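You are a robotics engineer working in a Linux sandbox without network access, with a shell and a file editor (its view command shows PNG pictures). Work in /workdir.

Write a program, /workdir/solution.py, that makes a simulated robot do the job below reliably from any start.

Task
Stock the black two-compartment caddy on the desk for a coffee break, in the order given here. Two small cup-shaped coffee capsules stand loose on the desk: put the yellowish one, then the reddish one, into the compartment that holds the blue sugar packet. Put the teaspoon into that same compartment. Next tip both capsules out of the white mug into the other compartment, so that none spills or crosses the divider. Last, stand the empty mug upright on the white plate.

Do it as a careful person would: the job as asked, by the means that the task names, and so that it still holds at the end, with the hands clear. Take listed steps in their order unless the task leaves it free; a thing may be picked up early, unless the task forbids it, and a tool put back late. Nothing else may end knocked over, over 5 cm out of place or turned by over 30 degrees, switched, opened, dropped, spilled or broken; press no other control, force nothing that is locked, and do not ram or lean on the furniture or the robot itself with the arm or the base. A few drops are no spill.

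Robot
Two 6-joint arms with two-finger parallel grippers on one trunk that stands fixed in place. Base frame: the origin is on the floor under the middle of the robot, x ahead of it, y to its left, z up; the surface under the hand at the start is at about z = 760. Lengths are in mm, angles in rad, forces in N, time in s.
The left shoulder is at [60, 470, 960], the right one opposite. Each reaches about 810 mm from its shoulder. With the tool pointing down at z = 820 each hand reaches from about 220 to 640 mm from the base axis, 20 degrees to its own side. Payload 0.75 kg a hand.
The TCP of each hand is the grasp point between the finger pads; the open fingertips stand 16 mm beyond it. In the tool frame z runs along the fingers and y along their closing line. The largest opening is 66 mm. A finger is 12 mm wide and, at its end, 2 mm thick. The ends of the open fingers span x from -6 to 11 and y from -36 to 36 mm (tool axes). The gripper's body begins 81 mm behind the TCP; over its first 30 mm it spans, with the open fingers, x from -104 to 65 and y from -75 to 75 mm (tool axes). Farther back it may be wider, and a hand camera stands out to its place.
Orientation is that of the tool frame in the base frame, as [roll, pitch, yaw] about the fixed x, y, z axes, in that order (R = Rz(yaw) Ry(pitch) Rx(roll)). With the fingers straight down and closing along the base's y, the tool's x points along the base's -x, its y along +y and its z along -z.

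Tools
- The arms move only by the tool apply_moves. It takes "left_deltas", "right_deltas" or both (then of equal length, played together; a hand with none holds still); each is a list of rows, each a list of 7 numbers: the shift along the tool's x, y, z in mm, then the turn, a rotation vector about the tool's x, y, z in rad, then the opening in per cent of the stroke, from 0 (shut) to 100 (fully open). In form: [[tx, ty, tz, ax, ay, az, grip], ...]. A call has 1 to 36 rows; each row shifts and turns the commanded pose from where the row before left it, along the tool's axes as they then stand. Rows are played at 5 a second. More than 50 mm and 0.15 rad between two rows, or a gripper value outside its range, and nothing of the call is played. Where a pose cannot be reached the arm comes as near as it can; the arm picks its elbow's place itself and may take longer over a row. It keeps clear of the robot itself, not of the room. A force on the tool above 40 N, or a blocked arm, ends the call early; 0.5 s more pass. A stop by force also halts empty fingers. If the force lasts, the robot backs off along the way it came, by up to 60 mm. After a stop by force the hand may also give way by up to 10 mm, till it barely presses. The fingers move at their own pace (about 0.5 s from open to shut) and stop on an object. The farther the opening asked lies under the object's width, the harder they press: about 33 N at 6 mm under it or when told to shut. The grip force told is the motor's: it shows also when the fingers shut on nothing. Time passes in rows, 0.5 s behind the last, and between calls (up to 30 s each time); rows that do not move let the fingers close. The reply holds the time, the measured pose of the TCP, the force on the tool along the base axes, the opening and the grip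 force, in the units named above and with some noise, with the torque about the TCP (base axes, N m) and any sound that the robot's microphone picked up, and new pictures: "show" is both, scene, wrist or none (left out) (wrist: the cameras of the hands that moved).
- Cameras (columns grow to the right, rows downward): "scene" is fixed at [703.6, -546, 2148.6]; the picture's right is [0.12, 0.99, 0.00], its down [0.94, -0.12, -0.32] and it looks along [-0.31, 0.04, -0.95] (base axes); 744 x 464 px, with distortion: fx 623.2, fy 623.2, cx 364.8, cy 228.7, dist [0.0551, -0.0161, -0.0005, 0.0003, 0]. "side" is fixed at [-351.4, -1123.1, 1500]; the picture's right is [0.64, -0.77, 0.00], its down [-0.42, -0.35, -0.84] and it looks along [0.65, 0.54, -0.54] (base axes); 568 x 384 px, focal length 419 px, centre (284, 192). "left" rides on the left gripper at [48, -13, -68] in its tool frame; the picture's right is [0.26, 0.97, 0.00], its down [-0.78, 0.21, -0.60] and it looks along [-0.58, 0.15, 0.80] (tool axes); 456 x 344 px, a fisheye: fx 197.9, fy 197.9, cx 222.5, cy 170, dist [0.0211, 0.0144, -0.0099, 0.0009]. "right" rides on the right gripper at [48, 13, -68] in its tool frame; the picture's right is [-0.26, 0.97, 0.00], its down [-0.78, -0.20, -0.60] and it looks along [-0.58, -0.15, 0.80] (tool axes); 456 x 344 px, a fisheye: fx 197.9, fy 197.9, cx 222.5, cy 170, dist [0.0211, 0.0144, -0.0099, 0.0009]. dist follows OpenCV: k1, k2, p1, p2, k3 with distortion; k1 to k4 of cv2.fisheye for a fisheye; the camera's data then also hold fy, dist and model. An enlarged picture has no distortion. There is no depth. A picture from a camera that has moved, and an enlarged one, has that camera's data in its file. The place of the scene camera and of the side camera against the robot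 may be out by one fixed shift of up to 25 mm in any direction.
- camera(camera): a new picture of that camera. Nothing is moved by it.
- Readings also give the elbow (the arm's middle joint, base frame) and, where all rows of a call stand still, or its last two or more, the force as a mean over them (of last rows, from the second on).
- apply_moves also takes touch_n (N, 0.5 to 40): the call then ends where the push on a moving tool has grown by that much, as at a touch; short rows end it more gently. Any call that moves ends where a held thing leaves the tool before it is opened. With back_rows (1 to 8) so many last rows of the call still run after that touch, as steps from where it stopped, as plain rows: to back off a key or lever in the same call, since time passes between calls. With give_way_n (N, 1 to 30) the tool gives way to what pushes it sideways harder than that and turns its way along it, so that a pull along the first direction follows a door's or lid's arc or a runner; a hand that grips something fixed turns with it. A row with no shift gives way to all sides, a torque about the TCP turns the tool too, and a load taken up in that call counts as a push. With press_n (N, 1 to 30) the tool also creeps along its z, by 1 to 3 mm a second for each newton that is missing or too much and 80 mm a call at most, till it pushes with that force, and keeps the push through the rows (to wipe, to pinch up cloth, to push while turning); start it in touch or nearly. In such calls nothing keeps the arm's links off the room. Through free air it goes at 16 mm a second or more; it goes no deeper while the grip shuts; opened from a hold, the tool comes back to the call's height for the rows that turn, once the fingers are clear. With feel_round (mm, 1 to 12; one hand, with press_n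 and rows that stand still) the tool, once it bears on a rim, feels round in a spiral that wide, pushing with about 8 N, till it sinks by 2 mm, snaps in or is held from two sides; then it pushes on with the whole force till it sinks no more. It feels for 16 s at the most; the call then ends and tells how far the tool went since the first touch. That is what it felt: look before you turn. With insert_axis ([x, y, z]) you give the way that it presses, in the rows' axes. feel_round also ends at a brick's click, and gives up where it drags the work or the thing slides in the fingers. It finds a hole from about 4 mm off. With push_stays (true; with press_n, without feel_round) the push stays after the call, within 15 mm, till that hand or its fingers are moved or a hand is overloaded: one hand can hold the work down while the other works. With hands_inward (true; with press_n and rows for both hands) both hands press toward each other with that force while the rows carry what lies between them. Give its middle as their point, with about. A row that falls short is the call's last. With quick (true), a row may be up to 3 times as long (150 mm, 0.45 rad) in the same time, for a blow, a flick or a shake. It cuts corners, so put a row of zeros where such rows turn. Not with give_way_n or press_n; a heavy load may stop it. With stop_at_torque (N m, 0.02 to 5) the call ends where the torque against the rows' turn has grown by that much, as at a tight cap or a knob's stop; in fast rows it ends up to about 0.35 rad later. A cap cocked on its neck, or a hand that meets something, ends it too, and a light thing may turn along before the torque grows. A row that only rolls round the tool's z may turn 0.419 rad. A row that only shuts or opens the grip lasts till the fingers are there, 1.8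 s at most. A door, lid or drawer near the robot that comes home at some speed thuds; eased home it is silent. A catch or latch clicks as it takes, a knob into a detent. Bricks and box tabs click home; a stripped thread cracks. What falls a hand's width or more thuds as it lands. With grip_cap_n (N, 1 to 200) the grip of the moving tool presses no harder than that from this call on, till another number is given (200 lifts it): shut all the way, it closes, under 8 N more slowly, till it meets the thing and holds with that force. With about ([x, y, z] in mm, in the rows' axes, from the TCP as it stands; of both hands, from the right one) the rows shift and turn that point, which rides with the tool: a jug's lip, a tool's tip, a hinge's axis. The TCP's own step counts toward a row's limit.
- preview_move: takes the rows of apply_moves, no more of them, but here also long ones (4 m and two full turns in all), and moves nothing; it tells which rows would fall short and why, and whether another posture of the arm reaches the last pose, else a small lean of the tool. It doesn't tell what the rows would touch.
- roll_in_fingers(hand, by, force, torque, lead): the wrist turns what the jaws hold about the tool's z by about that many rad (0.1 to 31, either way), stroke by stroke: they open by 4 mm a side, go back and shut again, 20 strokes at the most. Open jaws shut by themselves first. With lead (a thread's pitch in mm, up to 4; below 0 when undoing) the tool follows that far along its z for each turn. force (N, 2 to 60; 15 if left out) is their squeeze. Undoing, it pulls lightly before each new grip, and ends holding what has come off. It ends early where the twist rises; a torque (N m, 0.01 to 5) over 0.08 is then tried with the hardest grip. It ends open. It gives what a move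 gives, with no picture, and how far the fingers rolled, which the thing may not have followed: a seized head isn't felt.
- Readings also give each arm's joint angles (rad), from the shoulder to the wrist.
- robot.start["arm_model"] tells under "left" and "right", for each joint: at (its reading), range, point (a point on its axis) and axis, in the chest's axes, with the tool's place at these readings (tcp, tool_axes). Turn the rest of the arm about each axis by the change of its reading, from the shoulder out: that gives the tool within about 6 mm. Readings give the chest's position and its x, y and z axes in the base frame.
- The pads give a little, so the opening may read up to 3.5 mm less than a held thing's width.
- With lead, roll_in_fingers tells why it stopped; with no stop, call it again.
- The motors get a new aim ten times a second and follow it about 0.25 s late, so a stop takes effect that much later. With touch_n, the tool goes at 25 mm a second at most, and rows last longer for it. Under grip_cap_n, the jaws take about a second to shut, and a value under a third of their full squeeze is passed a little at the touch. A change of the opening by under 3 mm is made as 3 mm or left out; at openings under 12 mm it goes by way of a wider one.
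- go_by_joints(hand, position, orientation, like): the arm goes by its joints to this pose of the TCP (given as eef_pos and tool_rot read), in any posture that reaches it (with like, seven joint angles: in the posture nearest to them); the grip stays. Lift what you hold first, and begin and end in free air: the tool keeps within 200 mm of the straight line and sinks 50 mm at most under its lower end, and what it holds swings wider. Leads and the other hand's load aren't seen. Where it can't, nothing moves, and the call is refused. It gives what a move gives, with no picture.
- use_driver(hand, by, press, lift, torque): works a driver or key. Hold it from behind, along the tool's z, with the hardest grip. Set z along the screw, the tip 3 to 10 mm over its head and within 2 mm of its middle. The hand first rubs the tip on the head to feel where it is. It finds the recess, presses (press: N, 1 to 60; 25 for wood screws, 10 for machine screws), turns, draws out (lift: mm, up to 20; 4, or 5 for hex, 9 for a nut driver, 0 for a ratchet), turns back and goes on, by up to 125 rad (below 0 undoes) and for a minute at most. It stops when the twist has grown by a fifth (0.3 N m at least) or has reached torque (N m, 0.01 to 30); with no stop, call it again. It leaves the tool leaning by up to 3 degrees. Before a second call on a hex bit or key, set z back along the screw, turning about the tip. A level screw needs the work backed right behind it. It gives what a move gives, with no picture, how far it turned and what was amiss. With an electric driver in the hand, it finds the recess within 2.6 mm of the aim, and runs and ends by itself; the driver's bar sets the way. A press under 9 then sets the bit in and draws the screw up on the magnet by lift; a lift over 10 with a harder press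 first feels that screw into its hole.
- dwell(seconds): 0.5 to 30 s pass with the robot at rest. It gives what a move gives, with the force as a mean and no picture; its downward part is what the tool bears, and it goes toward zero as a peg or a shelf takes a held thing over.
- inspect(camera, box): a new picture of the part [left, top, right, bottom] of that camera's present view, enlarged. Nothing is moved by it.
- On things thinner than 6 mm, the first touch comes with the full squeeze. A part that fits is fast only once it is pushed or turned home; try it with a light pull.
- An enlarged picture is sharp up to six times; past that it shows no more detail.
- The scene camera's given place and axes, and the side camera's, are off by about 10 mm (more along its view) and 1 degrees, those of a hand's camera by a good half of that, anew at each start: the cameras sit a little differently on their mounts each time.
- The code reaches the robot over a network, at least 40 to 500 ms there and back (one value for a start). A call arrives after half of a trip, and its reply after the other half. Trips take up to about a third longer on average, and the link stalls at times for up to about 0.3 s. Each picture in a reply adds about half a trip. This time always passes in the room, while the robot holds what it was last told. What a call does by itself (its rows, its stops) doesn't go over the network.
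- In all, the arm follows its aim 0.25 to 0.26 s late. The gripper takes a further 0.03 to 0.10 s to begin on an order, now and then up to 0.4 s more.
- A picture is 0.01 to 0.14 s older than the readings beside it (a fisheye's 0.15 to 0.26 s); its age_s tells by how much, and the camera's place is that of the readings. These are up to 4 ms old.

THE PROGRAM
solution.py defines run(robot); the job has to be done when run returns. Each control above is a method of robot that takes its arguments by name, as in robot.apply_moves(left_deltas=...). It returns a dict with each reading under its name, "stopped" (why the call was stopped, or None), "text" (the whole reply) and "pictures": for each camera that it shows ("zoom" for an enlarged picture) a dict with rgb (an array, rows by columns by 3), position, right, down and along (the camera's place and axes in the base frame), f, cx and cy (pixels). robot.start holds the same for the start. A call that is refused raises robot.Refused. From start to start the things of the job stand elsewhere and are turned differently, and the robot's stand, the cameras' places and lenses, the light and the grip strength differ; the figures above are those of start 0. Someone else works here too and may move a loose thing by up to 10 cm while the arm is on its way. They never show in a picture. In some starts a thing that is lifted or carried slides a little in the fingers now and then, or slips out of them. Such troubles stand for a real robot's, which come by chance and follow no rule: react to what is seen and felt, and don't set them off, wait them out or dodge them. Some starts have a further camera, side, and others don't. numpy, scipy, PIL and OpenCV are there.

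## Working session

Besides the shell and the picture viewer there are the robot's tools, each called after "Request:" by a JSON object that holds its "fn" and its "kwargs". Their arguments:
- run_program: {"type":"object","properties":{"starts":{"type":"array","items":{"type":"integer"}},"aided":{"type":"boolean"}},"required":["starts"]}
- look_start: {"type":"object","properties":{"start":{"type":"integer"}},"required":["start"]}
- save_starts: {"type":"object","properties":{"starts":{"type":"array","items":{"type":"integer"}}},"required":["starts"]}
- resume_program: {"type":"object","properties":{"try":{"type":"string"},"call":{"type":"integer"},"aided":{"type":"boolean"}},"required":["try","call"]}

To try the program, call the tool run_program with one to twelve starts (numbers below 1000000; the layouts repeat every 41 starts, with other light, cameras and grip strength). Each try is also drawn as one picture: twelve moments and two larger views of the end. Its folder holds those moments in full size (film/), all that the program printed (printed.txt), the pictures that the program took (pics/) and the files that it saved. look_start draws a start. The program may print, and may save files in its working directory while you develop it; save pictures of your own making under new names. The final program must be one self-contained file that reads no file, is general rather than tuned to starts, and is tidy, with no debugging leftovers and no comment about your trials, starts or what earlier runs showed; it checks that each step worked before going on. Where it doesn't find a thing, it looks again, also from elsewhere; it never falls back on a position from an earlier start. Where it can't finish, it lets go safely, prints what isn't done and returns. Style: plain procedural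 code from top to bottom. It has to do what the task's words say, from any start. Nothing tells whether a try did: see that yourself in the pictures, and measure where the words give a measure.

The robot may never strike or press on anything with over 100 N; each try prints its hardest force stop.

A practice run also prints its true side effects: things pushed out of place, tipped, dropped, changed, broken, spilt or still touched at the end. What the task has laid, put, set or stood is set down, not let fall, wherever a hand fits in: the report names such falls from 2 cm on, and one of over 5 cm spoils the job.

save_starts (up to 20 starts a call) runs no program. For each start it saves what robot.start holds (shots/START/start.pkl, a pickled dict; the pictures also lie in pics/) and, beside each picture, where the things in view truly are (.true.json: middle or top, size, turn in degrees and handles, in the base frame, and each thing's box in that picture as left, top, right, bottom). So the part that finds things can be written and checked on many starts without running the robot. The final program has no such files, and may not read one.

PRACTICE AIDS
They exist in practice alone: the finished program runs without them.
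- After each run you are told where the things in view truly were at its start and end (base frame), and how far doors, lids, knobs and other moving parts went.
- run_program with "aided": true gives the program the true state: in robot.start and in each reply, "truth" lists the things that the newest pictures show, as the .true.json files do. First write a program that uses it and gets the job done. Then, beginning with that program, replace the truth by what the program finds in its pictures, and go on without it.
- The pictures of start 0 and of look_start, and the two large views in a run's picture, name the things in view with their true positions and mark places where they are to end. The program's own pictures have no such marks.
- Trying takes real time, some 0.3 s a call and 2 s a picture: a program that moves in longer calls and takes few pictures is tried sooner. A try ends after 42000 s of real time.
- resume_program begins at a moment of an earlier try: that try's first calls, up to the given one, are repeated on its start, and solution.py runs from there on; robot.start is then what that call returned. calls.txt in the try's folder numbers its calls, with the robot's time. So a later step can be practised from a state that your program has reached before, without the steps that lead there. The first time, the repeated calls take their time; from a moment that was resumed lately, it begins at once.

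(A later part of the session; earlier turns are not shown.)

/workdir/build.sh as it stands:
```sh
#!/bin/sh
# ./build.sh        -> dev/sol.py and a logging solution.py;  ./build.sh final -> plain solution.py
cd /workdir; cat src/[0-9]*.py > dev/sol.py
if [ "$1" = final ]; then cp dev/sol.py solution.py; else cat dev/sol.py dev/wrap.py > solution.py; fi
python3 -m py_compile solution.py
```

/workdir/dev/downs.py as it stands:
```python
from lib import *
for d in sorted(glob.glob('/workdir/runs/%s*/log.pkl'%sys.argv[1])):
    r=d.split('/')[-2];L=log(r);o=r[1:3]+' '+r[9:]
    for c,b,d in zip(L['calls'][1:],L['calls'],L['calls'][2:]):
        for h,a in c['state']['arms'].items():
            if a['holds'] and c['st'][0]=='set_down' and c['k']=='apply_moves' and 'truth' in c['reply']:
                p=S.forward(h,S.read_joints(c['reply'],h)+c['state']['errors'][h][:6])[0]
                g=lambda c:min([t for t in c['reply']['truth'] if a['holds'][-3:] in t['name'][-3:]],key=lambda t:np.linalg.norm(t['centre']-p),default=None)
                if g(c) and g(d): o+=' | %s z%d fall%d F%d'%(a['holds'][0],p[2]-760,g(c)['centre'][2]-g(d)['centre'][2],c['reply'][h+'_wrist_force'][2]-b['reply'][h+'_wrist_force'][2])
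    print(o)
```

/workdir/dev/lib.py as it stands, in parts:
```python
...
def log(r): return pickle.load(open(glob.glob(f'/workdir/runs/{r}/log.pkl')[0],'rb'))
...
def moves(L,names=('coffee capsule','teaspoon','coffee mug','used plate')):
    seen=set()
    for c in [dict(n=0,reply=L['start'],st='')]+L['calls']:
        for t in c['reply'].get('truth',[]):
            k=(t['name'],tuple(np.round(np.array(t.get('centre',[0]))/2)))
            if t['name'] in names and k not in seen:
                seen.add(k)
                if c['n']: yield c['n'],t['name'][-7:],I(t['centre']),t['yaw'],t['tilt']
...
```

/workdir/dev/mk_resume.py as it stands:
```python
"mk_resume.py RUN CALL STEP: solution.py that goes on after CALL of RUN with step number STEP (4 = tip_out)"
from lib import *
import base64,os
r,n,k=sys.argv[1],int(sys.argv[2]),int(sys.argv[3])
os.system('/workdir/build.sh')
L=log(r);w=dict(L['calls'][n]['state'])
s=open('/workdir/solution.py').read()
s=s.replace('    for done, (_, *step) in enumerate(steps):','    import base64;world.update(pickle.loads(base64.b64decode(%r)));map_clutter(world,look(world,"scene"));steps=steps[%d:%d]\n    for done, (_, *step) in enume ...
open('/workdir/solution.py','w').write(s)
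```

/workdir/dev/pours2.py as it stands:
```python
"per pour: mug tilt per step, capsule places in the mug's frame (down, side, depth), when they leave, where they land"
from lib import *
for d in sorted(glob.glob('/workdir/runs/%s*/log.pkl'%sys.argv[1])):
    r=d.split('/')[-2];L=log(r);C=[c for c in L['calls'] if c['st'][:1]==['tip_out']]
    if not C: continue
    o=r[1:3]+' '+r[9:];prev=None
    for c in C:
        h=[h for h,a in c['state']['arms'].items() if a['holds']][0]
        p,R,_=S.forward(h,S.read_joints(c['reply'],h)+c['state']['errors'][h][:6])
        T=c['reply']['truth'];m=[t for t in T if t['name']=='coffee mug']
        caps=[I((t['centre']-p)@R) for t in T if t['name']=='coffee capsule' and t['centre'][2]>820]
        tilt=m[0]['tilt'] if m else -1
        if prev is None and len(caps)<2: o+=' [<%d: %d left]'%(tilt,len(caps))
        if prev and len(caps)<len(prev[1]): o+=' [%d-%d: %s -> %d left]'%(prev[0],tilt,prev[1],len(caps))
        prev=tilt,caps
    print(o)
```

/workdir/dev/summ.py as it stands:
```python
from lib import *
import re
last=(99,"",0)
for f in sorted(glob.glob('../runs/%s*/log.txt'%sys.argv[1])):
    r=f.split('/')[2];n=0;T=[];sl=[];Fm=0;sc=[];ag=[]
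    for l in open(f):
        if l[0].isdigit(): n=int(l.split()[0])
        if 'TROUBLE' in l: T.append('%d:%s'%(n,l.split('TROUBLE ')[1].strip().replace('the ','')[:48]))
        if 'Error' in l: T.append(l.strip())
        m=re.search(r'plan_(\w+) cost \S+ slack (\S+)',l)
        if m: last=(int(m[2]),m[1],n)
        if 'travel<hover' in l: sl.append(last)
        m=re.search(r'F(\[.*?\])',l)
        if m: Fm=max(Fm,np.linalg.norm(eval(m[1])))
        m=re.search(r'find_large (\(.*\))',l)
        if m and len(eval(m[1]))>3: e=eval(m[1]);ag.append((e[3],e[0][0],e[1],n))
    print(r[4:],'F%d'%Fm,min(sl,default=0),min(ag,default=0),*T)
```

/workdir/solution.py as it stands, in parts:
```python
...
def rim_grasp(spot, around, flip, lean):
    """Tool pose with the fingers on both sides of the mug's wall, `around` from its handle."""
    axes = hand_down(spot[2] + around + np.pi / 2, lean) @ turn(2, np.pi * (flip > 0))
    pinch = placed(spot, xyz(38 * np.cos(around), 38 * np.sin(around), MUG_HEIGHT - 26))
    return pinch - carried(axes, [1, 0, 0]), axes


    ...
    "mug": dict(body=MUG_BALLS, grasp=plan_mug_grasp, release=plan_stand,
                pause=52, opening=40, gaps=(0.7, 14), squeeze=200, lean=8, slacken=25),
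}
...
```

```bash
cd /workdir/dev; python3 summ.py '049_*'; python3 - <<'E'
from lib import *
for s in ('040','049'):
    L=log(f'{s}_start173');print(s,' '.join('%d:%d/%d'%(m[0],m[2][2],m[4]) for m in moves(L,('coffee capsule',))))
    print([(c['n'],c['reply'].get('heard')) for c in L['calls'] if c['reply'].get('heard')])
E
python3 pours2.py '04[789]'
```

```text
start173 F34 (4, 'spoon_release', 131) (0.89, 's', 'caddy', 158) 58:laid on its side for practice 93:laid on its side for practice 166:no capsule was heard to leave mug
040 52:774/0 54:826/1 55:843/88 56:784/88 57:773/102 70:836/115 71:921/129 73:805/124 74:780/120 75:777/102 87:774/0 89:821/2 90:853/88 91:784/87 92:773/102 105:773/102 107:832/100 108:927/86 110:808/92 111:781/91 112:777/102 113:777/102 135:777/102 135:777/102 148:781/0 151:849/1 151:849/1 153:916/51 153:918/51 154:918/51 156:903/108 156:905/103 157:910/114 157:911/109 158:917/118 158:918/114 159:777/0 159:777/102
[(159, 'thud, thud')]
049 53:774/0 55:829/0 56:843/87 57:780/87 58:773/102 71:838/101 72:922/113 74:808/109 75:779/108 76:777/102 88:774/0 90:826/1 91:848/88 92:781/87 93:773/102 108:839/102 109:925/88 110:925/88 111:807/96 112:779/95 113:777/102 149:781/0 149:781/0 152:848/1 152:848/1 154:906/50 154:911/51 156:918/51 156:924/52 159:903/108 159:911/103 160:912/113 160:919/108 161:780/123 161:777/102
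[]
47 166 [<95: 1 left] [110-115: [[-8, -38, 47]] -> 0 left]
48 160 [84-135: [[-8, 52, 41], [23, 38, 42]] -> 0 left]
48 165 [83-133: [[-18, 48, 45], [19, 47, 44]] -> 0 left]
48 166 [<83: 1 left] [83-133: [[-11, -42, 44]] -> 0 left]
49 173 [101-105: [[-5, 49, 53], [30, 40, 51]] -> 0 left]
```

```bash
cd /workdir && ./build.sh && awk 'length>120{print FILENAME": "FNR": "length}' src/*.py; python3 -m pyflakes dev/sol.py 2>&1 | head; python3 - <<'E'
import re
s=open('/workdir/dev/sol.py').read()
for n in set(re.findall(r'^def (\w+)',s,re.M)+re.findall(r'\b[A-Z][A-Z_]{2,}\b',s)):
    if len(re.findall(r'\b%s\b'%n,s))<2: print('unused',n)
E
```

```text
src/25_small.py: 41: 122
src/25_small.py: 46: 121
src/32_grasp.py: 114: 122
src/32_grasp.py: 165: 122
python3.13: No module named pyflakes
unused TCP
unused INTER_LINEAR
unused BORDER_CONSTANT
```

Request:
{"fn": "run_program", "kwargs": {"starts": [174,175,176,177,178,179,180,181,182,183,184,185], "aided": true}}

```text
start 174: the program ran to its end; ended at 369 s after 144 calls; force stops 0; side effects: none; picture: runs/050_start174/film.png
truly, at the start (base frame, mm): coffee capsule middle [271.0, 128.0, 773.0], turned -127.0 degrees; caddy top [408.0, -25.0, 764.0], turned 177.0 degrees; coffee capsule middle [279.0, 192.0, 773.0], turned -34.0 degrees; teaspoon middle [358.0, 254.0, 767.0], turned 71.0 degrees; coffee mug middle [238.0, -296.0, 807.0], turned 177.0 degrees; caddy top [403.0, -142.0, 764.0], turned 177.0 degrees; coffee capsule middle [272.0, -298.0, 780.0], turned 177.0 degrees; coffee capsule middle [238.0, -296.0, 780.0], turned 177.0 degrees; used plate middle [391.0, -403.0, 770.0], turned 177.0 degrees; sewing start key middle [578.0, 429.0, 950.0], slid to -0.0 (shut 0.0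, open 3.0); presser foot lever middle [623.0, 474.0, 965.0], turned to 0.1 degrees (shut 0.0, open 50.0); bobbin cover middle [567.0, 430.0, 830.0], slid to 0.0 (shut 0.0, open 28.0); wound bobbin middle [578.0, 429.0, 822.0], turned 177.0 degrees; stitch selector middle [552.0, 157.0, 965.0], turned to 0.0 degrees (shut 0.0, open 70.0); presser foot middle [618.0, 427.0, 848.0], slid to -0.0 (shut 0.0, open 6.0); charger contact 1 middle [549.0, -537.0, 790.0], slid to -0.0 (shut 0.0, open 4.0)
truly, at the end (base frame, mm): coffee capsule middle [330.0, -36.0, 777.0], turned -110.0 degrees; caddy top [408.0, -25.0, 764.0], turned 177.0 degrees; coffee capsule middle [394.0, -37.0, 777.0], turned 60.0 degrees; teaspoon middle [366.0, -3.0, 771.0], turned 177.0 degrees; coffee mug middle [373.0, -405.0, 814.0], turned 178.0 degrees; caddy top [403.0, -142.0, 764.0], turned 177.0 degrees; coffee capsule middle [310.0, -170.0, 777.0], turned -113.0 degrees; coffee capsule middle [376.0, -169.0, 777.0], turned -63.0 degrees; used plate middle [391.0, -403.0, 770.0], turned 177.0 degrees; sewing start key middle [578.0, 429.0, 950.0], slid to -0.0 (shut 0.0, open 3.0); presser foot lever middle [623.0, 474.0, 965.0], turned to 0.1 degrees (shut 0.0, open 50.0); rubber stamp middle [373.0, -783.0, 794.0], turned -93.0 degrees; ink pad middle [294.0, -779.0, 766.0], turned -93.0 degrees; needle bar middle [609.0, 428.0, 898.0], slid to 0.3 (shut 0.0, open 22.0); flat battery middle [479.0, -662.0, 766.0], turned -179.0 degrees; flat battery middle [478.0, -690.0, 766.0], turned 172.0 degrees
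truly, parts that move: sewing start key slides from 0 (shut) to 3 (open) mm: -0 at the start, -0 to -0 on the way, -0 at the end; presser foot lever turns from 0 (shut) to 50 (open) degrees: 0.1 at the start, 0.1 to 0.1 on the way, 0.1 at the end; bobbin cover slides from 0 (shut) to 28 (open) mm: 0 at the start, 0 to 0 on the way, 0 at the end; stitch selector turns from 0 (shut) to 70 (open) degrees: 0 at the start, 0 to 0 on the way, 0 at the end; presser foot slides from 0 (shut) to 6 (open) mm: -0 at the start, -0 to -0 on the way, -0 at the end; charger contact 1 slides from 0 (shut) to 4 (open) mm: -0 at the start, -0 to -0 on the way, -0 at the end; charger contact 2 slides from 0 (shut) to 4 (open) mm: -0 at the start, -0 to -0 on the way, -0 at the end; handwheel turns from 0 (shut) to 360 (open) degrees: -0 at the start, -0 to -0 on the way, -0 at the end

start 175: the program ran to its end; ended at 316 s after 131 calls; force stops 0; side effects: none; picture: runs/050_start175/film.png
truly, at the start (base frame, mm): coffee capsule middle [655.0, -397.0, 773.0], turned 149.0 degrees; caddy top [579.0, -659.0, 764.0], turned 140.0 degrees; coffee capsule middle [645.0, -551.0, 773.0], turned 102.0 degrees; teaspoon middle [742.0, -437.0, 767.0], turned 19.0 degrees; coffee mug middle [280.0, -772.0, 807.0], turned 140.0 degrees; caddy top [505.0, -749.0, 764.0], turned 140.0 degrees; coffee capsule middle [307.0, -795.0, 780.0], turned 140.0 degrees; coffee capsule middle [281.0, -773.0, 780.0], turned 140.0 degrees; used plate middle [366.0, -943.0, 770.0], turned 138.0 degrees
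truly, at the end (base frame, mm): coffee capsule middle [526.0, -637.0, 777.0], turned 33.0 degrees; caddy top [580.0, -659.0, 764.0], turned 140.0 degrees; coffee capsule middle [484.0, -587.0, 777.0], turned 42.0 degrees; teaspoon middle [540.0, -606.0, 771.0], turned -42.0 degrees; coffee mug middle [364.0, -926.0, 814.0], turned 93.0 degrees; caddy top [505.0, -749.0, 764.0], turned 140.0 degrees; coffee capsule middle [432.0, -687.0, 777.0], turned 12.0 degrees; coffee capsule middle [436.0, -647.0, 777.0], turned -99.0 degrees; used plate middle [366.0, -943.0, 770.0], turned 138.0 degrees
truly, parts that move: stitch selector turns from 0 (shut) to 70 (open) degrees: 0 at the start, 0 to 0 on the way, 0 at the end; sewing speed dial turns from 0 (shut) to 70 (open) degrees: 0 at the start, 0 to 0 on the way, 0 at the end; sewing machine switch turns from 0 (shut) to 20 (open) degrees: -0 at the start, -0 to -0 on the way, -0 at the end; handwheel turns from 0 (shut) to 360 (open) degrees: -0 at the start, -0 to -0 on the way, -0 at the end; winder spindle turns from 0 (shut) to 360 (open) degrees: 0 at the start, 0 to 0 on the way, 0 at the end; letter scale tare button slides from 0 (shut) to 2 (open) mm: -0 at the start, -0 to -0 on the way, -0 at the end; charger contact 1 slides from 0 (shut) to 4 (open) mm: -0 at the start, -0 to -0 on the way, -0 at the end; charger contact 2 slides from 0 (shut) to 4 (open) mm: -0 at the start, -0 to -0 on the way, -0 at the end

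start 176: the program ran to its end; ended at 278 s after 128 calls; force stops 0; side effects: none; picture: runs/050_start176/film.png
truly, at the start (base frame, mm): coffee capsule middle [494.0, -552.0, 773.0], turned 63.0 degrees; caddy top [459.0, -770.0, 764.0], turned 129.0 degrees; coffee capsule middle [548.0, -670.0, 773.0], turned -88.0 degrees; teaspoon middle [686.0, -581.0, 767.0], turned -88.0 degrees; coffee mug middle [143.0, -825.0, 807.0], turned 129.0 degrees; caddy top [368.0, -845.0, 764.0], turned 129.0 degrees; coffee capsule middle [165.0, -852.0, 780.0], turned 129.0 degrees; used plate middle [51.0, -965.0, 770.0], turned 132.0 degrees
truly, at the end (base frame, mm): coffee capsule middle [391.0, -741.0, 777.0], turned 93.0 degrees; caddy top [459.0, -770.0, 764.0], turned 129.0 degrees; coffee capsule middle [368.0, -680.0, 777.0], turned -121.0 degrees; teaspoon middle [406.0, -702.0, 771.0], turned -60.0 degrees; coffee mug middle [39.0, -956.0, 814.0], turned 120.0 degrees; caddy top [368.0, -845.0, 764.0], turned 129.0 degrees; coffee capsule middle [455.0, -899.0, 777.0], turned 108.0 degrees; coffee capsule middle [416.0, -923.0, 777.0], turned -73.0 degrees; used plate middle [51.0, -965.0, 770.0], turned 132.0 degrees
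truly, parts that move: stitch selector turns from 0 (shut) to 70 (open) degrees: 0 at the start, 0 to 0 on the way, 0 at the end; sewing speed dial turns from 0 (shut) to 70 (open) degrees: 0 at the start, 0 to 0 on the way, 0 at the end; sewing machine switch turns from 0 (shut) to 20 (open) degrees: -0 at the start, -0 to -0 on the way, -0 at the end; handwheel turns from 0 (shut) to 360 (open) degrees: -0 at the start, -0 to -0 on the way, -0 at the end; charger contact 1 slides from 0 (shut) to 4 (open) mm: -0 at the start, -0 to -0 on the way, -0 at the end; charger contact 2 slides from 0 (shut) to 4 (open) mm: -0 at the start, -0 to -0 on the way, -0 at the end; charger contact 3 slides from 0 (shut) to 4 (open) mm: -0 at the start, -0 to -0 on the way, -0 at the end; charger contact 4 slides from 0 (shut) to 4 (open) mm: -0 at the start, -0 to -0 on the way, -0 at the end

start 177: the program ran to its end; ended at 308 s after 141 calls; force stops 1, the hardest at 47 N; side effects: none; picture: runs/050_start177/film.png
truly, at the start (base frame, mm): coffee capsule middle [410.0, -260.0, 773.0], turned -152.0 degrees; caddy top [422.0, -447.0, 764.0], turned 176.0 degrees; coffee capsule middle [264.0, -285.0, 773.0], turned -40.0 degrees; teaspoon middle [304.0, -211.0, 767.0], turned 12.0 degrees; coffee mug middle [246.0, -715.0, 807.0], turned 176.0 degrees; caddy top [414.0, -564.0, 764.0], turned 176.0 degrees; coffee capsule middle [281.0, -717.0, 780.0], turned 176.0 degrees; coffee capsule middle [247.0, -715.0, 780.0], turned 176.0 degrees; used plate middle [398.0, -825.0, 770.0], turned 176.0 degrees; sharpener crank middle [372.0, 506.0, 801.0], turned to 0.0 degrees (shut 0.0, open 360.0); shavings drawer middle [361.0, 560.0, 780.0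], slid to 0.0 (shut 0.0, open 60.0); blunt pencil middle [377.0, 429.0, 763.0], turned 177.0 degrees; blunt pencil middle [376.0, 404.0, 763.0], turned 176.0 degrees; stitch selector middle [569.0, -268.0, 965.0], turned to 0.0 degrees (shut 0.0, open 70.0); winder spindle middle [643.0, -269.0, 1033.0], turned to 0.0 degrees (shut 0.0, open 360.0)
truly, at the end (base frame, mm): coffee capsule middle [389.0, -463.0, 777.0], turned -141.0 degrees; caddy top [422.0, -448.0, 764.0], turned 177.0 degrees; coffee capsule middle [332.0, -454.0, 777.0], turned -21.0 degrees; teaspoon middle [363.0, -426.0, 771.0], turned 177.0 degrees; coffee mug middle [385.0, -822.0, 814.0], turned 164.0 degrees; caddy top [415.0, -565.0, 764.0], turned 177.0 degrees; coffee capsule middle [491.0, -550.0, 777.0], turned 61.0 degrees; coffee capsule middle [494.0, -593.0, 777.0], turned 68.0 degrees; used plate middle [398.0, -825.0, 770.0], turned 176.0 degrees; sharpener crank middle [372.0, 506.0, 801.0], turned to 0.0 degrees (shut 0.0, open 360.0); shavings drawer middle [361.0, 560.0, 780.0], slid to 0.0 (shut 0.0, open 60.0); blunt pencil middle [377.0, 429.0, 763.0], turned 177.0 degrees; blunt pencil middle [376.0, 404.0, 763.0], turned 176.0 degrees
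truly, parts that move: sharpener crank turns from 0 (shut) to 360 (open) degrees: 0 at the start, 0 to 0 on the way, 0 at the end; shavings drawer slides from 0 (shut) to 60 (open) mm: 0 at the start, 0 to 0 on the way, 0 at the end; stitch selector turns from 0 (shut) to 70 (open) degrees: 0 at the start, 0 to 0 on the way, 0 at the end; winder spindle turns from 0 (shut) to 360 (open) degrees: 0 at the start, 0 to 0 on the way, 0 at the end; sewing speed dial turns from 0 (shut) to 70 (open) degrees: 0 at the start, 0 to 0 on the way, 0 at the end; handwheel turns from 0 (shut) to 360 (open) degrees: -0 at the start, -0 to -0 on the way, -0 at the end; sewing machine switch turns from 0 (shut) to 20 (open) degrees: -0 at the start, -0 to -0 on the way, -0 at the end; sewing start key slides from 0 (shut) to 3 (open) mm: -0 at the start, -0 to -0 on the way, -0 at the end

start 178: the program ran to its end; ended at 295 s after 125 calls; force stops 0; side effects: none; picture: runs/050_start178/film.png
truly, at the start (base frame, mm): coffee capsule middle [507.0, -503.0, 773.0], turned -55.0 degrees; caddy top [520.0, -728.0, 764.0], turned 128.0 degrees; coffee capsule middle [611.0, -616.0, 773.0], turned -38.0 degrees; teaspoon middle [753.0, -409.0, 767.0], turned -84.0 degrees; coffee mug middle [203.0, -775.0, 807.0], turned 128.0 degrees; caddy top [428.0, -800.0, 764.0], turned 128.0 degrees; coffee capsule middle [225.0, -803.0, 780.0], turned 128.0 degrees; coffee capsule middle [204.0, -776.0, 780.0], turned 128.0 degrees; used plate middle [96.0, -941.0, 770.0], turned -78.0 degrees
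truly, at the end (base frame, mm): coffee capsule middle [469.0, -685.0, 777.0], turned -56.0 degrees; caddy top [522.0, -728.0, 764.0], turned 128.0 degrees; coffee capsule middle [435.0, -631.0, 777.0], turned -83.0 degrees; teaspoon middle [505.0, -650.0, 771.0], turned 119.0 degrees; coffee mug middle [84.0, -928.0, 814.0], turned 127.0 degrees; caddy top [429.0, -799.0, 764.0], turned 128.0 degrees; coffee capsule middle [330.0, -727.0, 777.0], turned 140.0 degrees; coffee capsule middle [378.0, -791.0, 777.0], turned -32.0 degrees; used plate middle [96.0, -941.0, 770.0], turned -78.0 degrees
truly, parts that move: stitch selector turns from 0 (shut) to 70 (open) degrees: 0 at the start, 0 to 0 on the way, 0 at the end; handwheel turns from 0 (shut) to 360 (open) degrees: -0 at the start, -0 to -0 on the way, -0 at the end; winder spindle turns from 0 (shut) to 360 (open) degrees: 0 at the start, 0 to 0 on the way, 0 at the end; sewing speed dial turns from 0 (shut) to 70 (open) degrees: 0 at the start, 0 to 0 on the way, 0 at the end; sewing machine switch turns from 0 (shut) to 20 (open) degrees: -0 at the start, -0 to -0 on the way, -0 at the end; letter scale tare button slides from 0 (shut) to 2 (open) mm: -0 at the start, -0 to -0 on the way, -0 at the end; charger contact 1 slides from 0 (shut) to 4 (open) mm: -0 at the start, -0 to -0 on the way, -0 at the end; charger contact 2 slides from 0 (shut) to 4 (open) mm: -0 at the start, -0 to -0 on the way, -0 at the end

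start 179: the program ran to its end; ended at 270 s after 122 calls; force stops 0; side effects: capsule was dropped, not set down; capsule was dropped, not set down; picture: runs/050_start179/film.png
truly, at the start (base frame, mm): coffee capsule middle [295.0, -233.0, 773.0], turned 115.0 degrees; caddy top [398.0, -495.0, 764.0], turned 177.0 degrees; coffee capsule middle [426.0, -340.0, 773.0], turned -154.0 degrees; teaspoon middle [386.0, -145.0, 767.0], turned -11.0 degrees; coffee mug middle [226.0, -764.0, 807.0], turned 177.0 degrees; caddy top [392.0, -611.0, 764.0], turned 177.0 degrees; coffee capsule middle [261.0, -766.0, 780.0], turned 177.0 degrees; coffee capsule middle [227.0, -764.0, 780.0], turned 177.0 degrees; used plate middle [416.0, -803.0, 770.0], turned 0.0 degrees; sharpener crank middle [338.0, 457.0, 801.0], turned to 0.0 degrees (shut 0.0, open 360.0); stitch selector middle [543.0, -313.0, 965.0], turned to 0.0 degrees (shut 0.0, open 70.0); shavings drawer middle [327.0, 512.0, 780.0], slid to 0.0 (shut 0.0, open 60.0); winder spindle middle [618.0, -314.0, 1033.0], turned to 0.0 degrees (shut 0.0, open 360.0); blunt pencil middle [344.0, 381.0, 763.0], turned 178.0 degrees; blunt pencil middle [342.0, 356.0, 763.0], turned 176.0 degrees; handwheel middle [614.0, -386.0, 975.0], turned to -0.0 degrees (shut 0.0, open 360.0)
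truly, at the end (base frame, mm): coffee capsule middle [348.0, -508.0, 777.0], turned 145.0 degrees; caddy top [398.0, -494.0, 764.0], turned 177.0 degrees; coffee capsule middle [285.0, -503.0, 777.0], turned 145.0 degrees; teaspoon middle [340.0, -470.0, 771.0], turned 178.0 degrees; coffee mug middle [406.0, -799.0, 814.0], turned 168.0 degrees; caddy top [392.0, -611.0, 764.0], turned 177.0 degrees; coffee capsule middle [303.0, -584.0, 777.0], turned -53.0 degrees; coffee capsule middle [413.0, -623.0, 777.0], turned -82.0 degrees; used plate middle [416.0, -803.0, 770.0], turned 0.0 degrees; sharpener crank middle [338.0, 457.0, 801.0], turned to 0.0 degrees (shut 0.0, open 360.0); shavings drawer middle [327.0, 512.0, 780.0], slid to 0.0 (shut 0.0, open 60.0); blunt pencil middle [344.0, 381.0, 763.0], turned 178.0 degrees; blunt pencil middle [342.0, 356.0, 763.0], turned 176.0 degrees
truly, parts that move: sharpener crank turns from 0 (shut) to 360 (open) degrees: 0 at the start, 0 to 0 on the way, 0 at the end; stitch selector turns from 0 (shut) to 70 (open) degrees: 0 at the start, 0 to 0 on the way, 0 at the end; shavings drawer slides from 0 (shut) to 60 (open) mm: 0 at the start, 0 to 0 on the way, 0 at the end; winder spindle turns from 0 (shut) to 360 (open) degrees: 0 at the start, 0 to 0 on the way, 0 at the end; handwheel turns from 0 (shut) to 360 (open) degrees: -0 at the start, -0 to -0 on the way, -0 at the end; sewing speed dial turns from 0 (shut) to 70 (open) degrees: 0 at the start, 0 to 0 on the way, 0 at the end; sewing machine switch turns from 0 (shut) to 20 (open) degrees: -0 at the start, -0 to -0 on the way, -0 at the end; charger contact 1 slides from 0 (shut) to 4 (open) mm: -0 at the start, -0 to -0 on the way, -0 at the end

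start 180: the program ran to its end; ended at 334 s after 149 calls; force stops 10, the hardest at 40 N; side effects: coffee mug tipped; coffee mug is still touched; picture: runs/050_start180/film.png
truly, at the start (base frame, mm): coffee capsule middle [561.0, -549.0, 773.0], turned -116.0 degrees; caddy top [516.0, -729.0, 764.0], turned 140.0 degrees; coffee capsule middle [721.0, -515.0, 773.0], turned -140.0 degrees; teaspoon middle [628.0, -394.0, 767.0], turned 109.0 degrees; coffee mug middle [215.0, -839.0, 807.0], turned 140.0 degrees; caddy top [440.0, -818.0, 764.0], turned 140.0 degrees; coffee capsule middle [242.0, -862.0, 780.0], turned 140.0 degrees; coffee capsule middle [216.0, -840.0, 780.0], turned 140.0 degrees; used plate middle [271.0, -1018.0, 770.0], turned 140.0 degrees
truly, at the end (base frame, mm): coffee capsule middle [463.0, -701.0, 777.0], turned -93.0 degrees; caddy top [516.0, -729.0, 764.0], turned 140.0 degrees; coffee capsule middle [420.0, -653.0, 777.0], turned 95.0 degrees; teaspoon middle [496.0, -685.0, 771.0], turned 141.0 degrees; coffee mug middle [500.0, -942.0, 937.0], turned -94.0 degrees; caddy top [440.0, -818.0, 764.0], turned 140.0 degrees; used plate middle [271.0, -1018.0, 770.0], turned 140.0 degrees; food packet middle [600.0, -800.0, 832.0], turned 140.0 degrees; carry caddy middle [478.0, -774.0, 865.0], turned 140.0 degrees; handwheel middle [753.0, -774.0, 975.0], turned to -0.0 degrees (shut 0.0, open 360.0); stitch selector middle [741.0, -673.0, 965.0], turned to 0.0 degrees (shut 0.0, open 70.0); thread spool middle [708.0, -1086.0, 1227.0], turned -141.0 degrees; sewing speed dial middle [741.0, -673.0, 875.0], turned to 0.0 degrees (shut 0.0, open 70.0); letter scale tare button middle [472.0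, -1221.0, 779.0], slid to -0.0 (shut 0.0, open 2.0); winder spindle middle [800.0, -719.0, 1033.0], turned to 0.0 degrees (shut 0.0, open 360.0); sewing machine switch middle [710.0, -688.0, 795.0], turned to -0.0 degrees (shut 0.0, open 20.0)
truly, parts that move: charger contact 1 slides from 0 (shut) to 4 (open) mm: -0 at the start, -0 to -0 on the way, -0 at the end; charger contact 2 slides from 0 (shut) to 4 (open) mm: -0 at the start, -0 to -0 on the way, -0 at the end; handwheel turns from 0 (shut) to 360 (open) degrees: -0 at the start, -0 to -0 on the way, -0 at the end; stitch selector turns from 0 (shut) to 70 (open) degrees: 0 at the start, 0 to 0 on the way, 0 at the end; winder spindle turns from 0 (shut) to 360 (open) degrees: 0 at the start, 0 to 0 on the way, 0 at the end; sewing speed dial turns from 0 (shut) to 70 (open) degrees: 0 at the start, 0 to 0 on the way, 0 at the end; sewing machine switch turns from 0 (shut) to 20 (open) degrees: -0 at the start, -0 to -0 on the way, -0 at the end; letter scale tare button slides from 0 (shut) to 2 (open) mm: -0 at the start, -0 to -0 on the way, -0 at the end
Not done, because the arm was stopped: tip the mug out into the other compartment; stand the mug on the plate; have both of the mug's capsules in the other compartment
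Not done, because the arm was stopped: clear the hands

start 181: the program ran to its end; ended at 265 s after 121 calls; force stops 0; side effects: none; picture: runs/050_start181/film.png
truly, at the start (base frame, mm): coffee capsule middle [557.0, -495.0, 773.0], turned 113.0 degrees; caddy top [548.0, -661.0, 764.0], turned 141.0 degrees; coffee capsule middle [650.0, -497.0, 773.0], turned 70.0 degrees; teaspoon middle [742.0, -357.0, 767.0], turned 57.0 degrees; coffee mug middle [251.0, -780.0, 807.0], turned 141.0 degrees; caddy top [475.0, -753.0, 764.0], turned 141.0 degrees; coffee capsule middle [278.0, -802.0, 780.0], turned 141.0 degrees; coffee capsule middle [252.0, -781.0, 780.0], turned 141.0 degrees; used plate middle [351.0, -957.0, 770.0], turned 144.0 degrees
truly, at the end (base frame, mm): coffee capsule middle [492.0, -636.0, 777.0], turned 128.0 degrees; caddy top [548.0, -661.0, 764.0], turned 141.0 degrees; coffee capsule middle [443.0, -588.0, 777.0], turned -23.0 degrees; teaspoon middle [539.0, -628.0, 771.0], turned -34.0 degrees; coffee mug middle [348.0, -943.0, 814.0], turned 96.0 degrees; caddy top [475.0, -753.0, 764.0], turned 141.0 degrees; coffee capsule middle [361.0, -692.0, 777.0], turned 103.0 degrees; coffee capsule middle [410.0, -703.0, 777.0], turned 32.0 degrees; used plate middle [351.0, -957.0, 770.0], turned 144.0 degrees
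truly, parts that move: stitch selector turns from 0 (shut) to 70 (open) degrees: 0 at the start, 0 to 0 on the way, 0 at the end; sewing speed dial turns from 0 (shut) to 70 (open) degrees: 0 at the start, 0 to 0 on the way, 0 at the end; sewing machine switch turns from 0 (shut) to 20 (open) degrees: -0 at the start, -0 to -0 on the way, -0 at the end; handwheel turns from 0 (shut) to 360 (open) degrees: -0 at the start, -0 to -0 on the way, -0 at the end; winder spindle turns from 0 (shut) to 360 (open) degrees: 0 at the start, 0 to 0 on the way, 0 at the end; sewing start key slides from 0 (shut) to 3 (open) mm: -0 at the start, -0 to -0 on the way, -0 at the end; letter scale tare button slides from 0 (shut) to 2 (open) mm: -0 at the start, -0 to -0 on the way, -0 at the end; charger contact 1 slides from 0 (shut) to 4 (open) mm: -0 at the start, -0 to -0 on the way, -0 at the end

start 182: the program ran to its end; ended at 329 s after 140 calls; force stops 0; side effects: none; picture: runs/050_start182/film.png
truly, at the start (base frame, mm): coffee capsule middle [540.0, -479.0, 773.0], turned -78.0 degrees; caddy top [517.0, -672.0, 764.0], turned 128.0 degrees; coffee capsule middle [727.0, -504.0, 773.0], turned 154.0 degrees; teaspoon middle [685.0, -441.0, 767.0], turned -154.0 degrees; coffee mug middle [201.0, -722.0, 807.0], turned 128.0 degrees; caddy top [425.0, -745.0, 764.0], turned 128.0 degrees; coffee capsule middle [222.0, -749.0, 780.0], turned 128.0 degrees; coffee capsule middle [201.0, -722.0, 780.0], turned 128.0 degrees; used plate middle [220.0, -908.0, 770.0], turned 128.0 degrees
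truly, at the end (base frame, mm): coffee capsule middle [454.0, -625.0, 777.0], turned -131.0 degrees; caddy top [517.0, -672.0, 764.0], turned 129.0 degrees; coffee capsule middle [497.0, -676.0, 777.0], turned 33.0 degrees; teaspoon middle [481.0, -589.0, 771.0], turned 127.0 degrees; coffee mug middle [208.0, -896.0, 814.0], turned 129.0 degrees; caddy top [425.0, -745.0, 764.0], turned 129.0 degrees; coffee capsule middle [414.0, -677.0, 777.0], turned -148.0 degrees; coffee capsule middle [354.0, -641.0, 777.0], turned -174.0 degrees; used plate middle [220.0, -908.0, 770.0], turned 128.0 degrees
truly, parts that move: stitch selector turns from 0 (shut) to 70 (open) degrees: 0 at the start, 0 to 0 on the way, 0 at the end; sewing speed dial turns from 0 (shut) to 70 (open) degrees: 0 at the start, 0 to 0 on the way, 0 at the end; handwheel turns from 0 (shut) to 360 (open) degrees: -0 at the start, -0 to -0 on the way, -0 at the end; sewing machine switch turns from 0 (shut) to 20 (open) degrees: -0 at the start, -0 to -0 on the way, -0 at the end; winder spindle turns from 0 (shut) to 360 (open) degrees: 0 at the start, 0 to 0 on the way, 0 at the end; letter scale tare button slides from 0 (shut) to 2 (open) mm: -0 at the start, -0 to -0 on the way, -0 at the end; charger contact 1 slides from 0 (shut) to 4 (open) mm: -0 at the start, -0 to -0 on the way, -0 at the end; charger contact 2 slides from 0 (shut) to 4 (open) mm: -0 at the start, -0 to -0 on the way, -0 at the end

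start 183: the program ran to its end; ended at 321 s after 120 calls; force stops 0; side effects: none; picture: runs/050_start183/film.png
truly, at the start (base frame, mm): coffee capsule middle [618.0, -496.0, 773.0], turned -96.0 degrees; caddy top [482.0, -718.0, 764.0], turned 132.0 degrees; coffee capsule middle [630.0, -632.0, 773.0], turned 13.0 degrees; teaspoon middle [534.0, -441.0, 767.0], turned 46.0 degrees; coffee mug middle [170.0, -788.0, 807.0], turned 132.0 degrees; caddy top [396.0, -796.0, 764.0], turned 132.0 degrees; coffee capsule middle [193.0, -814.0, 780.0], turned 132.0 degrees; coffee capsule middle [171.0, -789.0, 780.0], turned 132.0 degrees; used plate middle [202.0, -972.0, 770.0], turned 132.0 degrees
truly, at the end (base frame, mm): coffee capsule middle [439.0, -695.0, 777.0], turned -174.0 degrees; caddy top [482.0, -718.0, 764.0], turned 132.0 degrees; coffee capsule middle [407.0, -645.0, 777.0], turned -67.0 degrees; teaspoon middle [452.0, -652.0, 771.0], turned -48.0 degrees; coffee mug middle [195.0, -960.0, 814.0], turned 112.0 degrees; caddy top [396.0, -796.0, 764.0], turned 132.0 degrees; coffee capsule middle [378.0, -729.0, 777.0], turned -134.0 degrees; coffee capsule middle [303.0, -685.0, 777.0], turned 6.0 degrees; used plate middle [202.0, -972.0, 770.0], turned 132.0 degrees
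truly, parts that move: stitch selector turns from 0 (shut) to 70 (open) degrees: 0 at the start, 0 to 0 on the way, 0 at the end; sewing speed dial turns from 0 (shut) to 70 (open) degrees: 0 at the start, 0 to 0 on the way, 0 at the end; letter scale tare button slides from 0 (shut) to 2 (open) mm: -0 at the start, -0 to -0 on the way, -0 at the end; handwheel turns from 0 (shut) to 360 (open) degrees: -0 at the start, -0 to -0 on the way, -0 at the end; winder spindle turns from 0 (shut) to 360 (open) degrees: 0 at the start, 0 to 0 on the way, 0 at the end; charger contact 1 slides from 0 (shut) to 4 (open) mm: -0 at the start, -0 to -0 on the way, -0 at the end; charger contact 2 slides from 0 (shut) to 4 (open) mm: -0 at the start, -0 to -0 on the way, -0 at the end; sewing machine switch turns from 0 (shut) to 20 (open) degrees: -0 at the start, -0 to -0 on the way, -0 at the end

start 184: the program ran to its end; ended at 279 s after 125 calls; force stops 0; side effects: red thread was pushed out of place; picture: runs/050_start184/film.png
truly, at the start (base frame, mm): coffee capsule middle [505.0, -286.0, 773.0], turned -36.0 degrees; caddy top [485.0, -401.0, 764.0], turned -176.0 degrees; coffee capsule middle [444.0, -296.0, 773.0], turned 71.0 degrees; teaspoon middle [447.0, -31.0, 767.0], turned -124.0 degrees; coffee mug middle [347.0, -690.0, 807.0], turned -176.0 degrees; caddy top [493.0, -518.0, 764.0], turned -176.0 degrees; coffee capsule middle [382.0, -688.0, 780.0], turned -176.0 degrees; coffee capsule middle [348.0, -690.0, 780.0], turned -176.0 degrees; used plate middle [544.0, -738.0, 770.0], turned -175.0 degrees; sharpener crank middle [308.0, 536.0, 801.0], turned to 0.0 degrees (shut 0.0, open 360.0); blunt pencil middle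 [323.0, 461.0, 763.0], turned -175.0 degrees; shavings drawer middle [290.0, 589.0, 780.0], slid to 0.0 (shut 0.0, open 60.0); blunt pencil middle [325.0, 436.0, 763.0], turned -176.0 degrees
truly, at the end (base frame, mm): coffee capsule middle [404.0, -421.0, 777.0], turned -61.0 degrees; coffee capsule middle [444.0, -296.0, 773.0], turned 71.0 degrees; teaspoon middle [414.0, -383.0, 771.0], turned -175.0 degrees; coffee mug middle [538.0, -726.0, 814.0], turned 119.0 degrees; caddy top [493.0, -518.0, 764.0], turned -176.0 degrees; coffee capsule middle [573.0, -514.0, 777.0], turned -54.0 degrees; coffee capsule middle [616.0, -474.0, 777.0], turned -2.0 degrees; used plate middle [544.0, -738.0, 770.0], turned -175.0 degrees; sharpener crank middle [308.0, 536.0, 801.0], turned to 0.0 degrees (shut 0.0, open 360.0); blunt pencil middle [323.0, 461.0, 763.0], turned -175.0 degrees; shavings drawer middle [290.0, 589.0, 780.0], slid to 0.0 (shut 0.0, open 60.0); blunt pencil middle [325.0, 436.0, 763.0], turned -176.0 degrees
truly, parts that move: sharpener crank turns from 0 (shut) to 360 (open) degrees: 0 at the start, 0 to 0 on the way, 0 at the end; shavings drawer slides from 0 (shut) to 60 (open) mm: 0 at the start, 0 to 0 on the way, 0 at the end; stitch selector turns from 0 (shut) to 70 (open) degrees: 0 at the start, 0 to 0 on the way, 0 at the end; sewing speed dial turns from 0 (shut) to 70 (open) degrees: 0 at the start, 0 to 0 on the way, 0 at the end; winder spindle turns from 0 (shut) to 360 (open) degrees: 0 at the start, 0 to 0 on the way, 0 at the end; handwheel turns from 0 (shut) to 360 (open) degrees: -0 at the start, -0 to -0 on the way, -0 at the end; sewing machine switch turns from 0 (shut) to 20 (open) degrees: -0 at the start, -0 to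 -0 on the way, -0 at the end; charger contact 1 slides from 0 (shut) to 4 (open) mm: -0 at the start, -0 to -0 on the way, -0 at the end

start 185: the program ran to its end; ended at 290 s after 134 calls; force stops 0; side effects: none; picture: runs/050_start185/film.png
truly, at the start (base frame, mm): coffee capsule middle [300.0, -325.0, 773.0], turned -14.0 degrees; caddy top [416.0, -540.0, 764.0], turned 175.0 degrees; coffee capsule middle [460.0, -357.0, 773.0], turned 31.0 degrees; teaspoon middle [420.0, -230.0, 767.0], turned 22.0 degrees; coffee mug middle [234.0, -804.0, 807.0], turned 175.0 degrees; caddy top [406.0, -657.0, 764.0], turned 175.0 degrees; coffee capsule middle [269.0, -807.0, 780.0], turned 175.0 degrees; coffee capsule middle [235.0, -804.0, 780.0], turned 175.0 degrees; used plate middle [401.0, -881.0, 770.0], turned -96.0 degrees; sharpener crank middle [391.0, 413.0, 801.0], turned to 0.0 degrees (shut 0.0, open 360.0); shavings drawer middle [382.0, 468.0, 780.0], slid to 0.0 (shut 0.0, open 60.0); stitch selector middle [568.0, -365.0, 965.0], turned to 0.0 degrees (shut 0.0, open 70.0); winder spindle middle [642.0, -368.0, 1033.0], turned to 0.0 degrees (shut 0.0, open 360.0); blunt pencil middle [394.0, 337.0, 763.0], turned 176.0 degrees; blunt pencil middle [392.0, 312.0, 763.0], turned 174.0 degrees
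truly, at the end (base frame, mm): coffee capsule middle [359.0, -552.0, 777.0], turned 33.0 degrees; caddy top [417.0, -540.0, 764.0], turned 175.0 degrees; coffee capsule middle [292.0, -539.0, 777.0], turned -54.0 degrees; teaspoon middle [344.0, -512.0, 771.0], turned -5.0 degrees; coffee mug middle [392.0, -866.0, 814.0], turned 113.0 degrees; caddy top [406.0, -657.0, 764.0], turned 175.0 degrees; coffee capsule middle [279.0, -611.0, 777.0], turned 137.0 degrees; coffee capsule middle [361.0, -685.0, 777.0], turned -70.0 degrees; used plate middle [401.0, -881.0, 770.0], turned -96.0 degrees; sharpener crank middle [391.0, 413.0, 801.0], turned to 0.0 degrees (shut 0.0, open 360.0); shavings drawer middle [382.0, 468.0, 780.0], slid to 0.0 (shut 0.0, open 60.0); blunt pencil middle [394.0, 337.0, 763.0], turned 176.0 degrees; blunt pencil middle [392.0, 312.0, 763.0], turned 174.0 degrees
truly, parts that move: sharpener crank turns from 0 (shut) to 360 (open) degrees: 0 at the start, 0 to 0 on the way, 0 at the end; shavings drawer slides from 0 (shut) to 60 (open) mm: 0 at the start, 0 to 0 on the way, 0 at the end; stitch selector turns from 0 (shut) to 70 (open) degrees: 0 at the start, 0 to 0 on the way, 0 at the end; winder spindle turns from 0 (shut) to 360 (open) degrees: 0 at the start, 0 to 0 on the way, 0 at the end; sewing speed dial turns from 0 (shut) to 70 (open) degrees: 0 at the start, 0 to 0 on the way, 0 at the end; handwheel turns from 0 (shut) to 360 (open) degrees: -0 at the start, -0 to -0 on the way, -0 at the end; sewing machine switch turns from 0 (shut) to 20 (open) degrees: -0 at the start, -0 to -0 on the way, -0 at the end; charger contact 1 slides from 0 (shut) to 4 (open) mm: -0 at the start, -0 to -0 on the way, -0 at the end
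```

```bash
cd /workdir/dev
python3 summ.py '050_*' | cut -c1-250; python3 pours2.py 050; for s in 174 175 176 177 178 179 181 182 183 184 185; do echo $s $(grep -o 'heard.*' ../runs/050_start$s/log.txt); done; grep -l 'thud, thud' ../runs/*/log.txt | cut -d/ -f3 | xargs; python3 downs.py 050_start179;  grep 'tip_out\|plan_pour' ../runs/050_start179/log.txt | tail -9 | cut -c1-150
```

```text
start174 F29 (4, 'spoon_release', 99) (0.9, 'r', 'mug', 114)
start175 F31 (5, 'spoon_release', 86) (0.79, 'r', 'mug', 128) 31:yellow capsule is no longer where it was
start176 F36 (5, 'spoon_release', 83) (0.84, 'r', 'mug', 125)
start177 F35 (4, 'spoon_release', 85) (0.84, 's', 'mug', 51) 29:yellow capsule has moved 91:arm was stopped
start178 F31 (4, 'spoon_release', 79) (0.95, 'r', 'plate', 117)
start179 F28 (4, 'spoon_release', 75) (0.78, 'r', 'mug', 115)
start180 F37 (4, 'spoon_release', 98) (0.86, 's', 'mug', 68) 82:teaspoon slipped out of fingers 124:arm was stopped 127:arm was stopped 129:arm was stopped 136:arm was stopped 139:arm was stopped 141:arm was stopped 143:arm was stopped 145:arm was st
start181 F25 (7, 'spoon_release', 75) (0.81, 'r', 'mug', 118)
start182 F26 (4, 'spoon_release', 91) (0.72, 'r', 'mug', 133) 30:yellow capsule is no longer where it was
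start183 F25 (4, 'spoon_release', 73) (0.91, 'r', 'plate', 112)
start184 F31 (4, 'capsule_grasp', 50) (0.85, 'r', 'mug', 94)
start185 F31 (4, 'spoon_release', 79) (0.85, 's', 'mug', 1)
50 174 [106-110: [[-14, 53, 46], [18, 42, 49]] -> 0 left]
50 175 [105-111: [[-12, 48, 38], [22, 40, 39]] -> 0 left]
50 176 [105-110: [[13, -48, 34], [-22, -45, 32]] -> 0 left]
50 177 [<94: 1 left] [121-126: [[-18, -42, 31]] -> 0 left]
50 178 [110-115: [[-12, 52, 45], [22, 44, 46]] -> 0 left]
50 179 [<93: 1 left] [104-108: [[10, -58, 42]] -> 0 left]
50 180 [<54: 0 left]
50 181 [111-116: [[1, 50, 48], [23, 59, 37]] -> 0 left]
50 182 [99-105: [[-21, 51, 36], [14, 45, 31]] -> 0 left]
50 183 [106-110: [[-23, 47, 51], [12, 43, 52]] -> 0 left]
50 184 [<94: 1 left] [105-110: [[-18, -38, 42]] -> 0 left]
50 185 [<95: 0 left]
174 heard: thud]
175 heard: thud, thud]
176 heard: thud, thud]
177 heard: thud, thud]
178 heard: thud]
179 heard: thud]
181 heard: thud, thud]
182 heard: thud, thud]
183 heard: thud, thud]
184 heard: thud, thud]
185 heard: thud]
012_start45 012_start61 013_start50 014_start44 014_start57 014_start61 014_start72 014_start73 015_start65 017_start117 017_start84 017_start90 017_start92 026_start90 028_start115 028_start65 028_start92 029_start123 029_start130 029_start146 036_start138 036_start152 036_start157 036_start159 036_start162 037_start164 037_start166 037_start167 037_start168 038_start169 038_start170 039_start170 039_start172 040_start173 045_start173 047_start166 048_start160 048_start165 048_start166 050_start175 050_start176 050_start177 050_start181 050_start182 050_start183 050_start184
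50 179 | y z28 fall4 F0 | r z32 fall6 F14 | t z47 fall22 F19 | m z74 fall0 F6
    plan_pour cost 3.93 slack 13  [  3.21   0.18 -71.97  63.48 108.45  50.74 174.75]
99 tip_out r t227 rows18 at[-47, -64, 184] gap4.1/30N F[5, -6, 5]
100 tip_out r t229 rows6 at[-58, -69, 187] gap4.1/30N F[0, 4, 8]
101 tip_out r t231 rows6 at[-63, -69, 192] gap4.1/30N F[-2, 5, 10]
102 tip_out r t233 rows6 at[-61, -71, 206] gap4.1/30N F[-4, 4, 9] [heard: thud]
103 tip_out r t234 rows6 at[-59, -70, 228] gap4.1/30N F[-3, 4, -15]
104 tip_out r t236 rows7 at[-59, -71, 256] gap4.1/30N F[-5, 4, -14]
105 tip_out r t238 rows7 at[-59, -72, 288] gap4.1/30N F[-3, 2, -16]
106 withdraw<tip_out r t243 rows20 at[-6, -70, 225] gap4.1/30N F[1, -2, -14]
```

```bash
cd /workdir/dev && grep 'survey<overview' ../runs/050_start179/log.txt | xargs; python3 mk_resume.py 050_start179 85 4 6 && cd .. && sed -i 's/MUG_HEIGHT - 26/MUG_HEIGHT - 41/; s/gaps=(0.7, 14)/gaps=(0.7, 20)/; s/pause=52/pause=66/' solution.py
```

```text
25 survey<overview 44 survey<overview 63 survey<overview 85 survey<overview 117 survey<overview
```

Request:
{"fn": "resume_program", "kwargs": {"try": "050_start179", "call": 85, "aided": true}}

```text
start 179: the program ran to its end; ended at 297 s after 46 calls; force stops 0; side effects: none; picture: runs/051_start179/film.png
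truly, at the start (base frame, mm): coffee capsule middle [295.0, -233.0, 773.0], turned 115.0 degrees; caddy top [398.0, -495.0, 764.0], turned 177.0 degrees; coffee capsule middle [426.0, -340.0, 773.0], turned -154.0 degrees; teaspoon middle [386.0, -145.0, 767.0], turned -11.0 degrees; coffee mug middle [226.0, -764.0, 807.0], turned 177.0 degrees; caddy top [392.0, -611.0, 764.0], turned 177.0 degrees; coffee capsule middle [261.0, -766.0, 780.0], turned 177.0 degrees; coffee capsule middle [227.0, -764.0, 780.0], turned 177.0 degrees; used plate middle [416.0, -803.0, 770.0], turned 0.0 degrees; sharpener crank middle [338.0, 457.0, 801.0], turned to 0.0 degrees (shut 0.0, open 360.0); stitch selector middle [543.0, -313.0, 965.0], turned to 0.0 degrees (shut 0.0, open 70.0); shavings drawer middle [327.0, 512.0, 780.0], slid to 0.0 (shut 0.0, open 60.0); winder spindle middle [618.0, -314.0, 1033.0], turned to 0.0 degrees (shut 0.0, open 360.0); blunt pencil middle [344.0, 381.0, 763.0], turned 178.0 degrees; blunt pencil middle [342.0, 356.0, 763.0], turned 176.0 degrees; handwheel middle [614.0, -386.0, 975.0], turned to -0.0 degrees (shut 0.0, open 360.0)
truly, at the end (base frame, mm): coffee capsule middle [348.0, -508.0, 777.0], turned 145.0 degrees; caddy top [398.0, -494.0, 764.0], turned 177.0 degrees; coffee capsule middle [285.0, -503.0, 777.0], turned 145.0 degrees; teaspoon middle [340.0, -470.0, 771.0], turned 178.0 degrees; coffee mug middle [406.0, -800.0, 814.0], turned 167.0 degrees; caddy top [392.0, -611.0, 764.0], turned 177.0 degrees; coffee capsule middle [308.0, -640.0, 777.0], turned -18.0 degrees; coffee capsule middle [315.0, -592.0, 777.0], turned -162.0 degrees; used plate middle [416.0, -803.0, 770.0], turned 0.0 degrees; sharpener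 crank middle [338.0, 457.0, 801.0], turned to 0.0 degrees (shut 0.0, open 360.0); shavings drawer middle [327.0, 512.0, 780.0], slid to 0.0 (shut 0.0, open 60.0); blunt pencil middle [344.0, 381.0, 763.0], turned 178.0 degrees; blunt pencil middle [342.0, 356.0, 763.0], turned 176.0 degrees
truly, parts that move: sharpener crank turns from 0 (shut) to 360 (open) degrees: 0 at the start, 0 to 0 on the way, 0 at the end; stitch selector turns from 0 (shut) to 70 (open) degrees: 0 at the start, 0 to 0 on the way, 0 at the end; shavings drawer slides from 0 (shut) to 60 (open) mm: 0 at the start, 0 to 0 on the way, 0 at the end; winder spindle turns from 0 (shut) to 360 (open) degrees: 0 at the start, 0 to 0 on the way, 0 at the end; handwheel turns from 0 (shut) to 360 (open) degrees: -0 at the start, -0 to -0 on the way, -0 at the end; sewing speed dial turns from 0 (shut) to 70 (open) degrees: 0 at the start, 0 to 0 on the way, 0 at the end; sewing machine switch turns from 0 (shut) to 20 (open) degrees: -0 at the start, -0 to -0 on the way, -0 at the end; letter scale tare button slides from 0 (shut) to 2 (open) mm: -0 at the start, -0 to -0 on the way, -0 at the end
```

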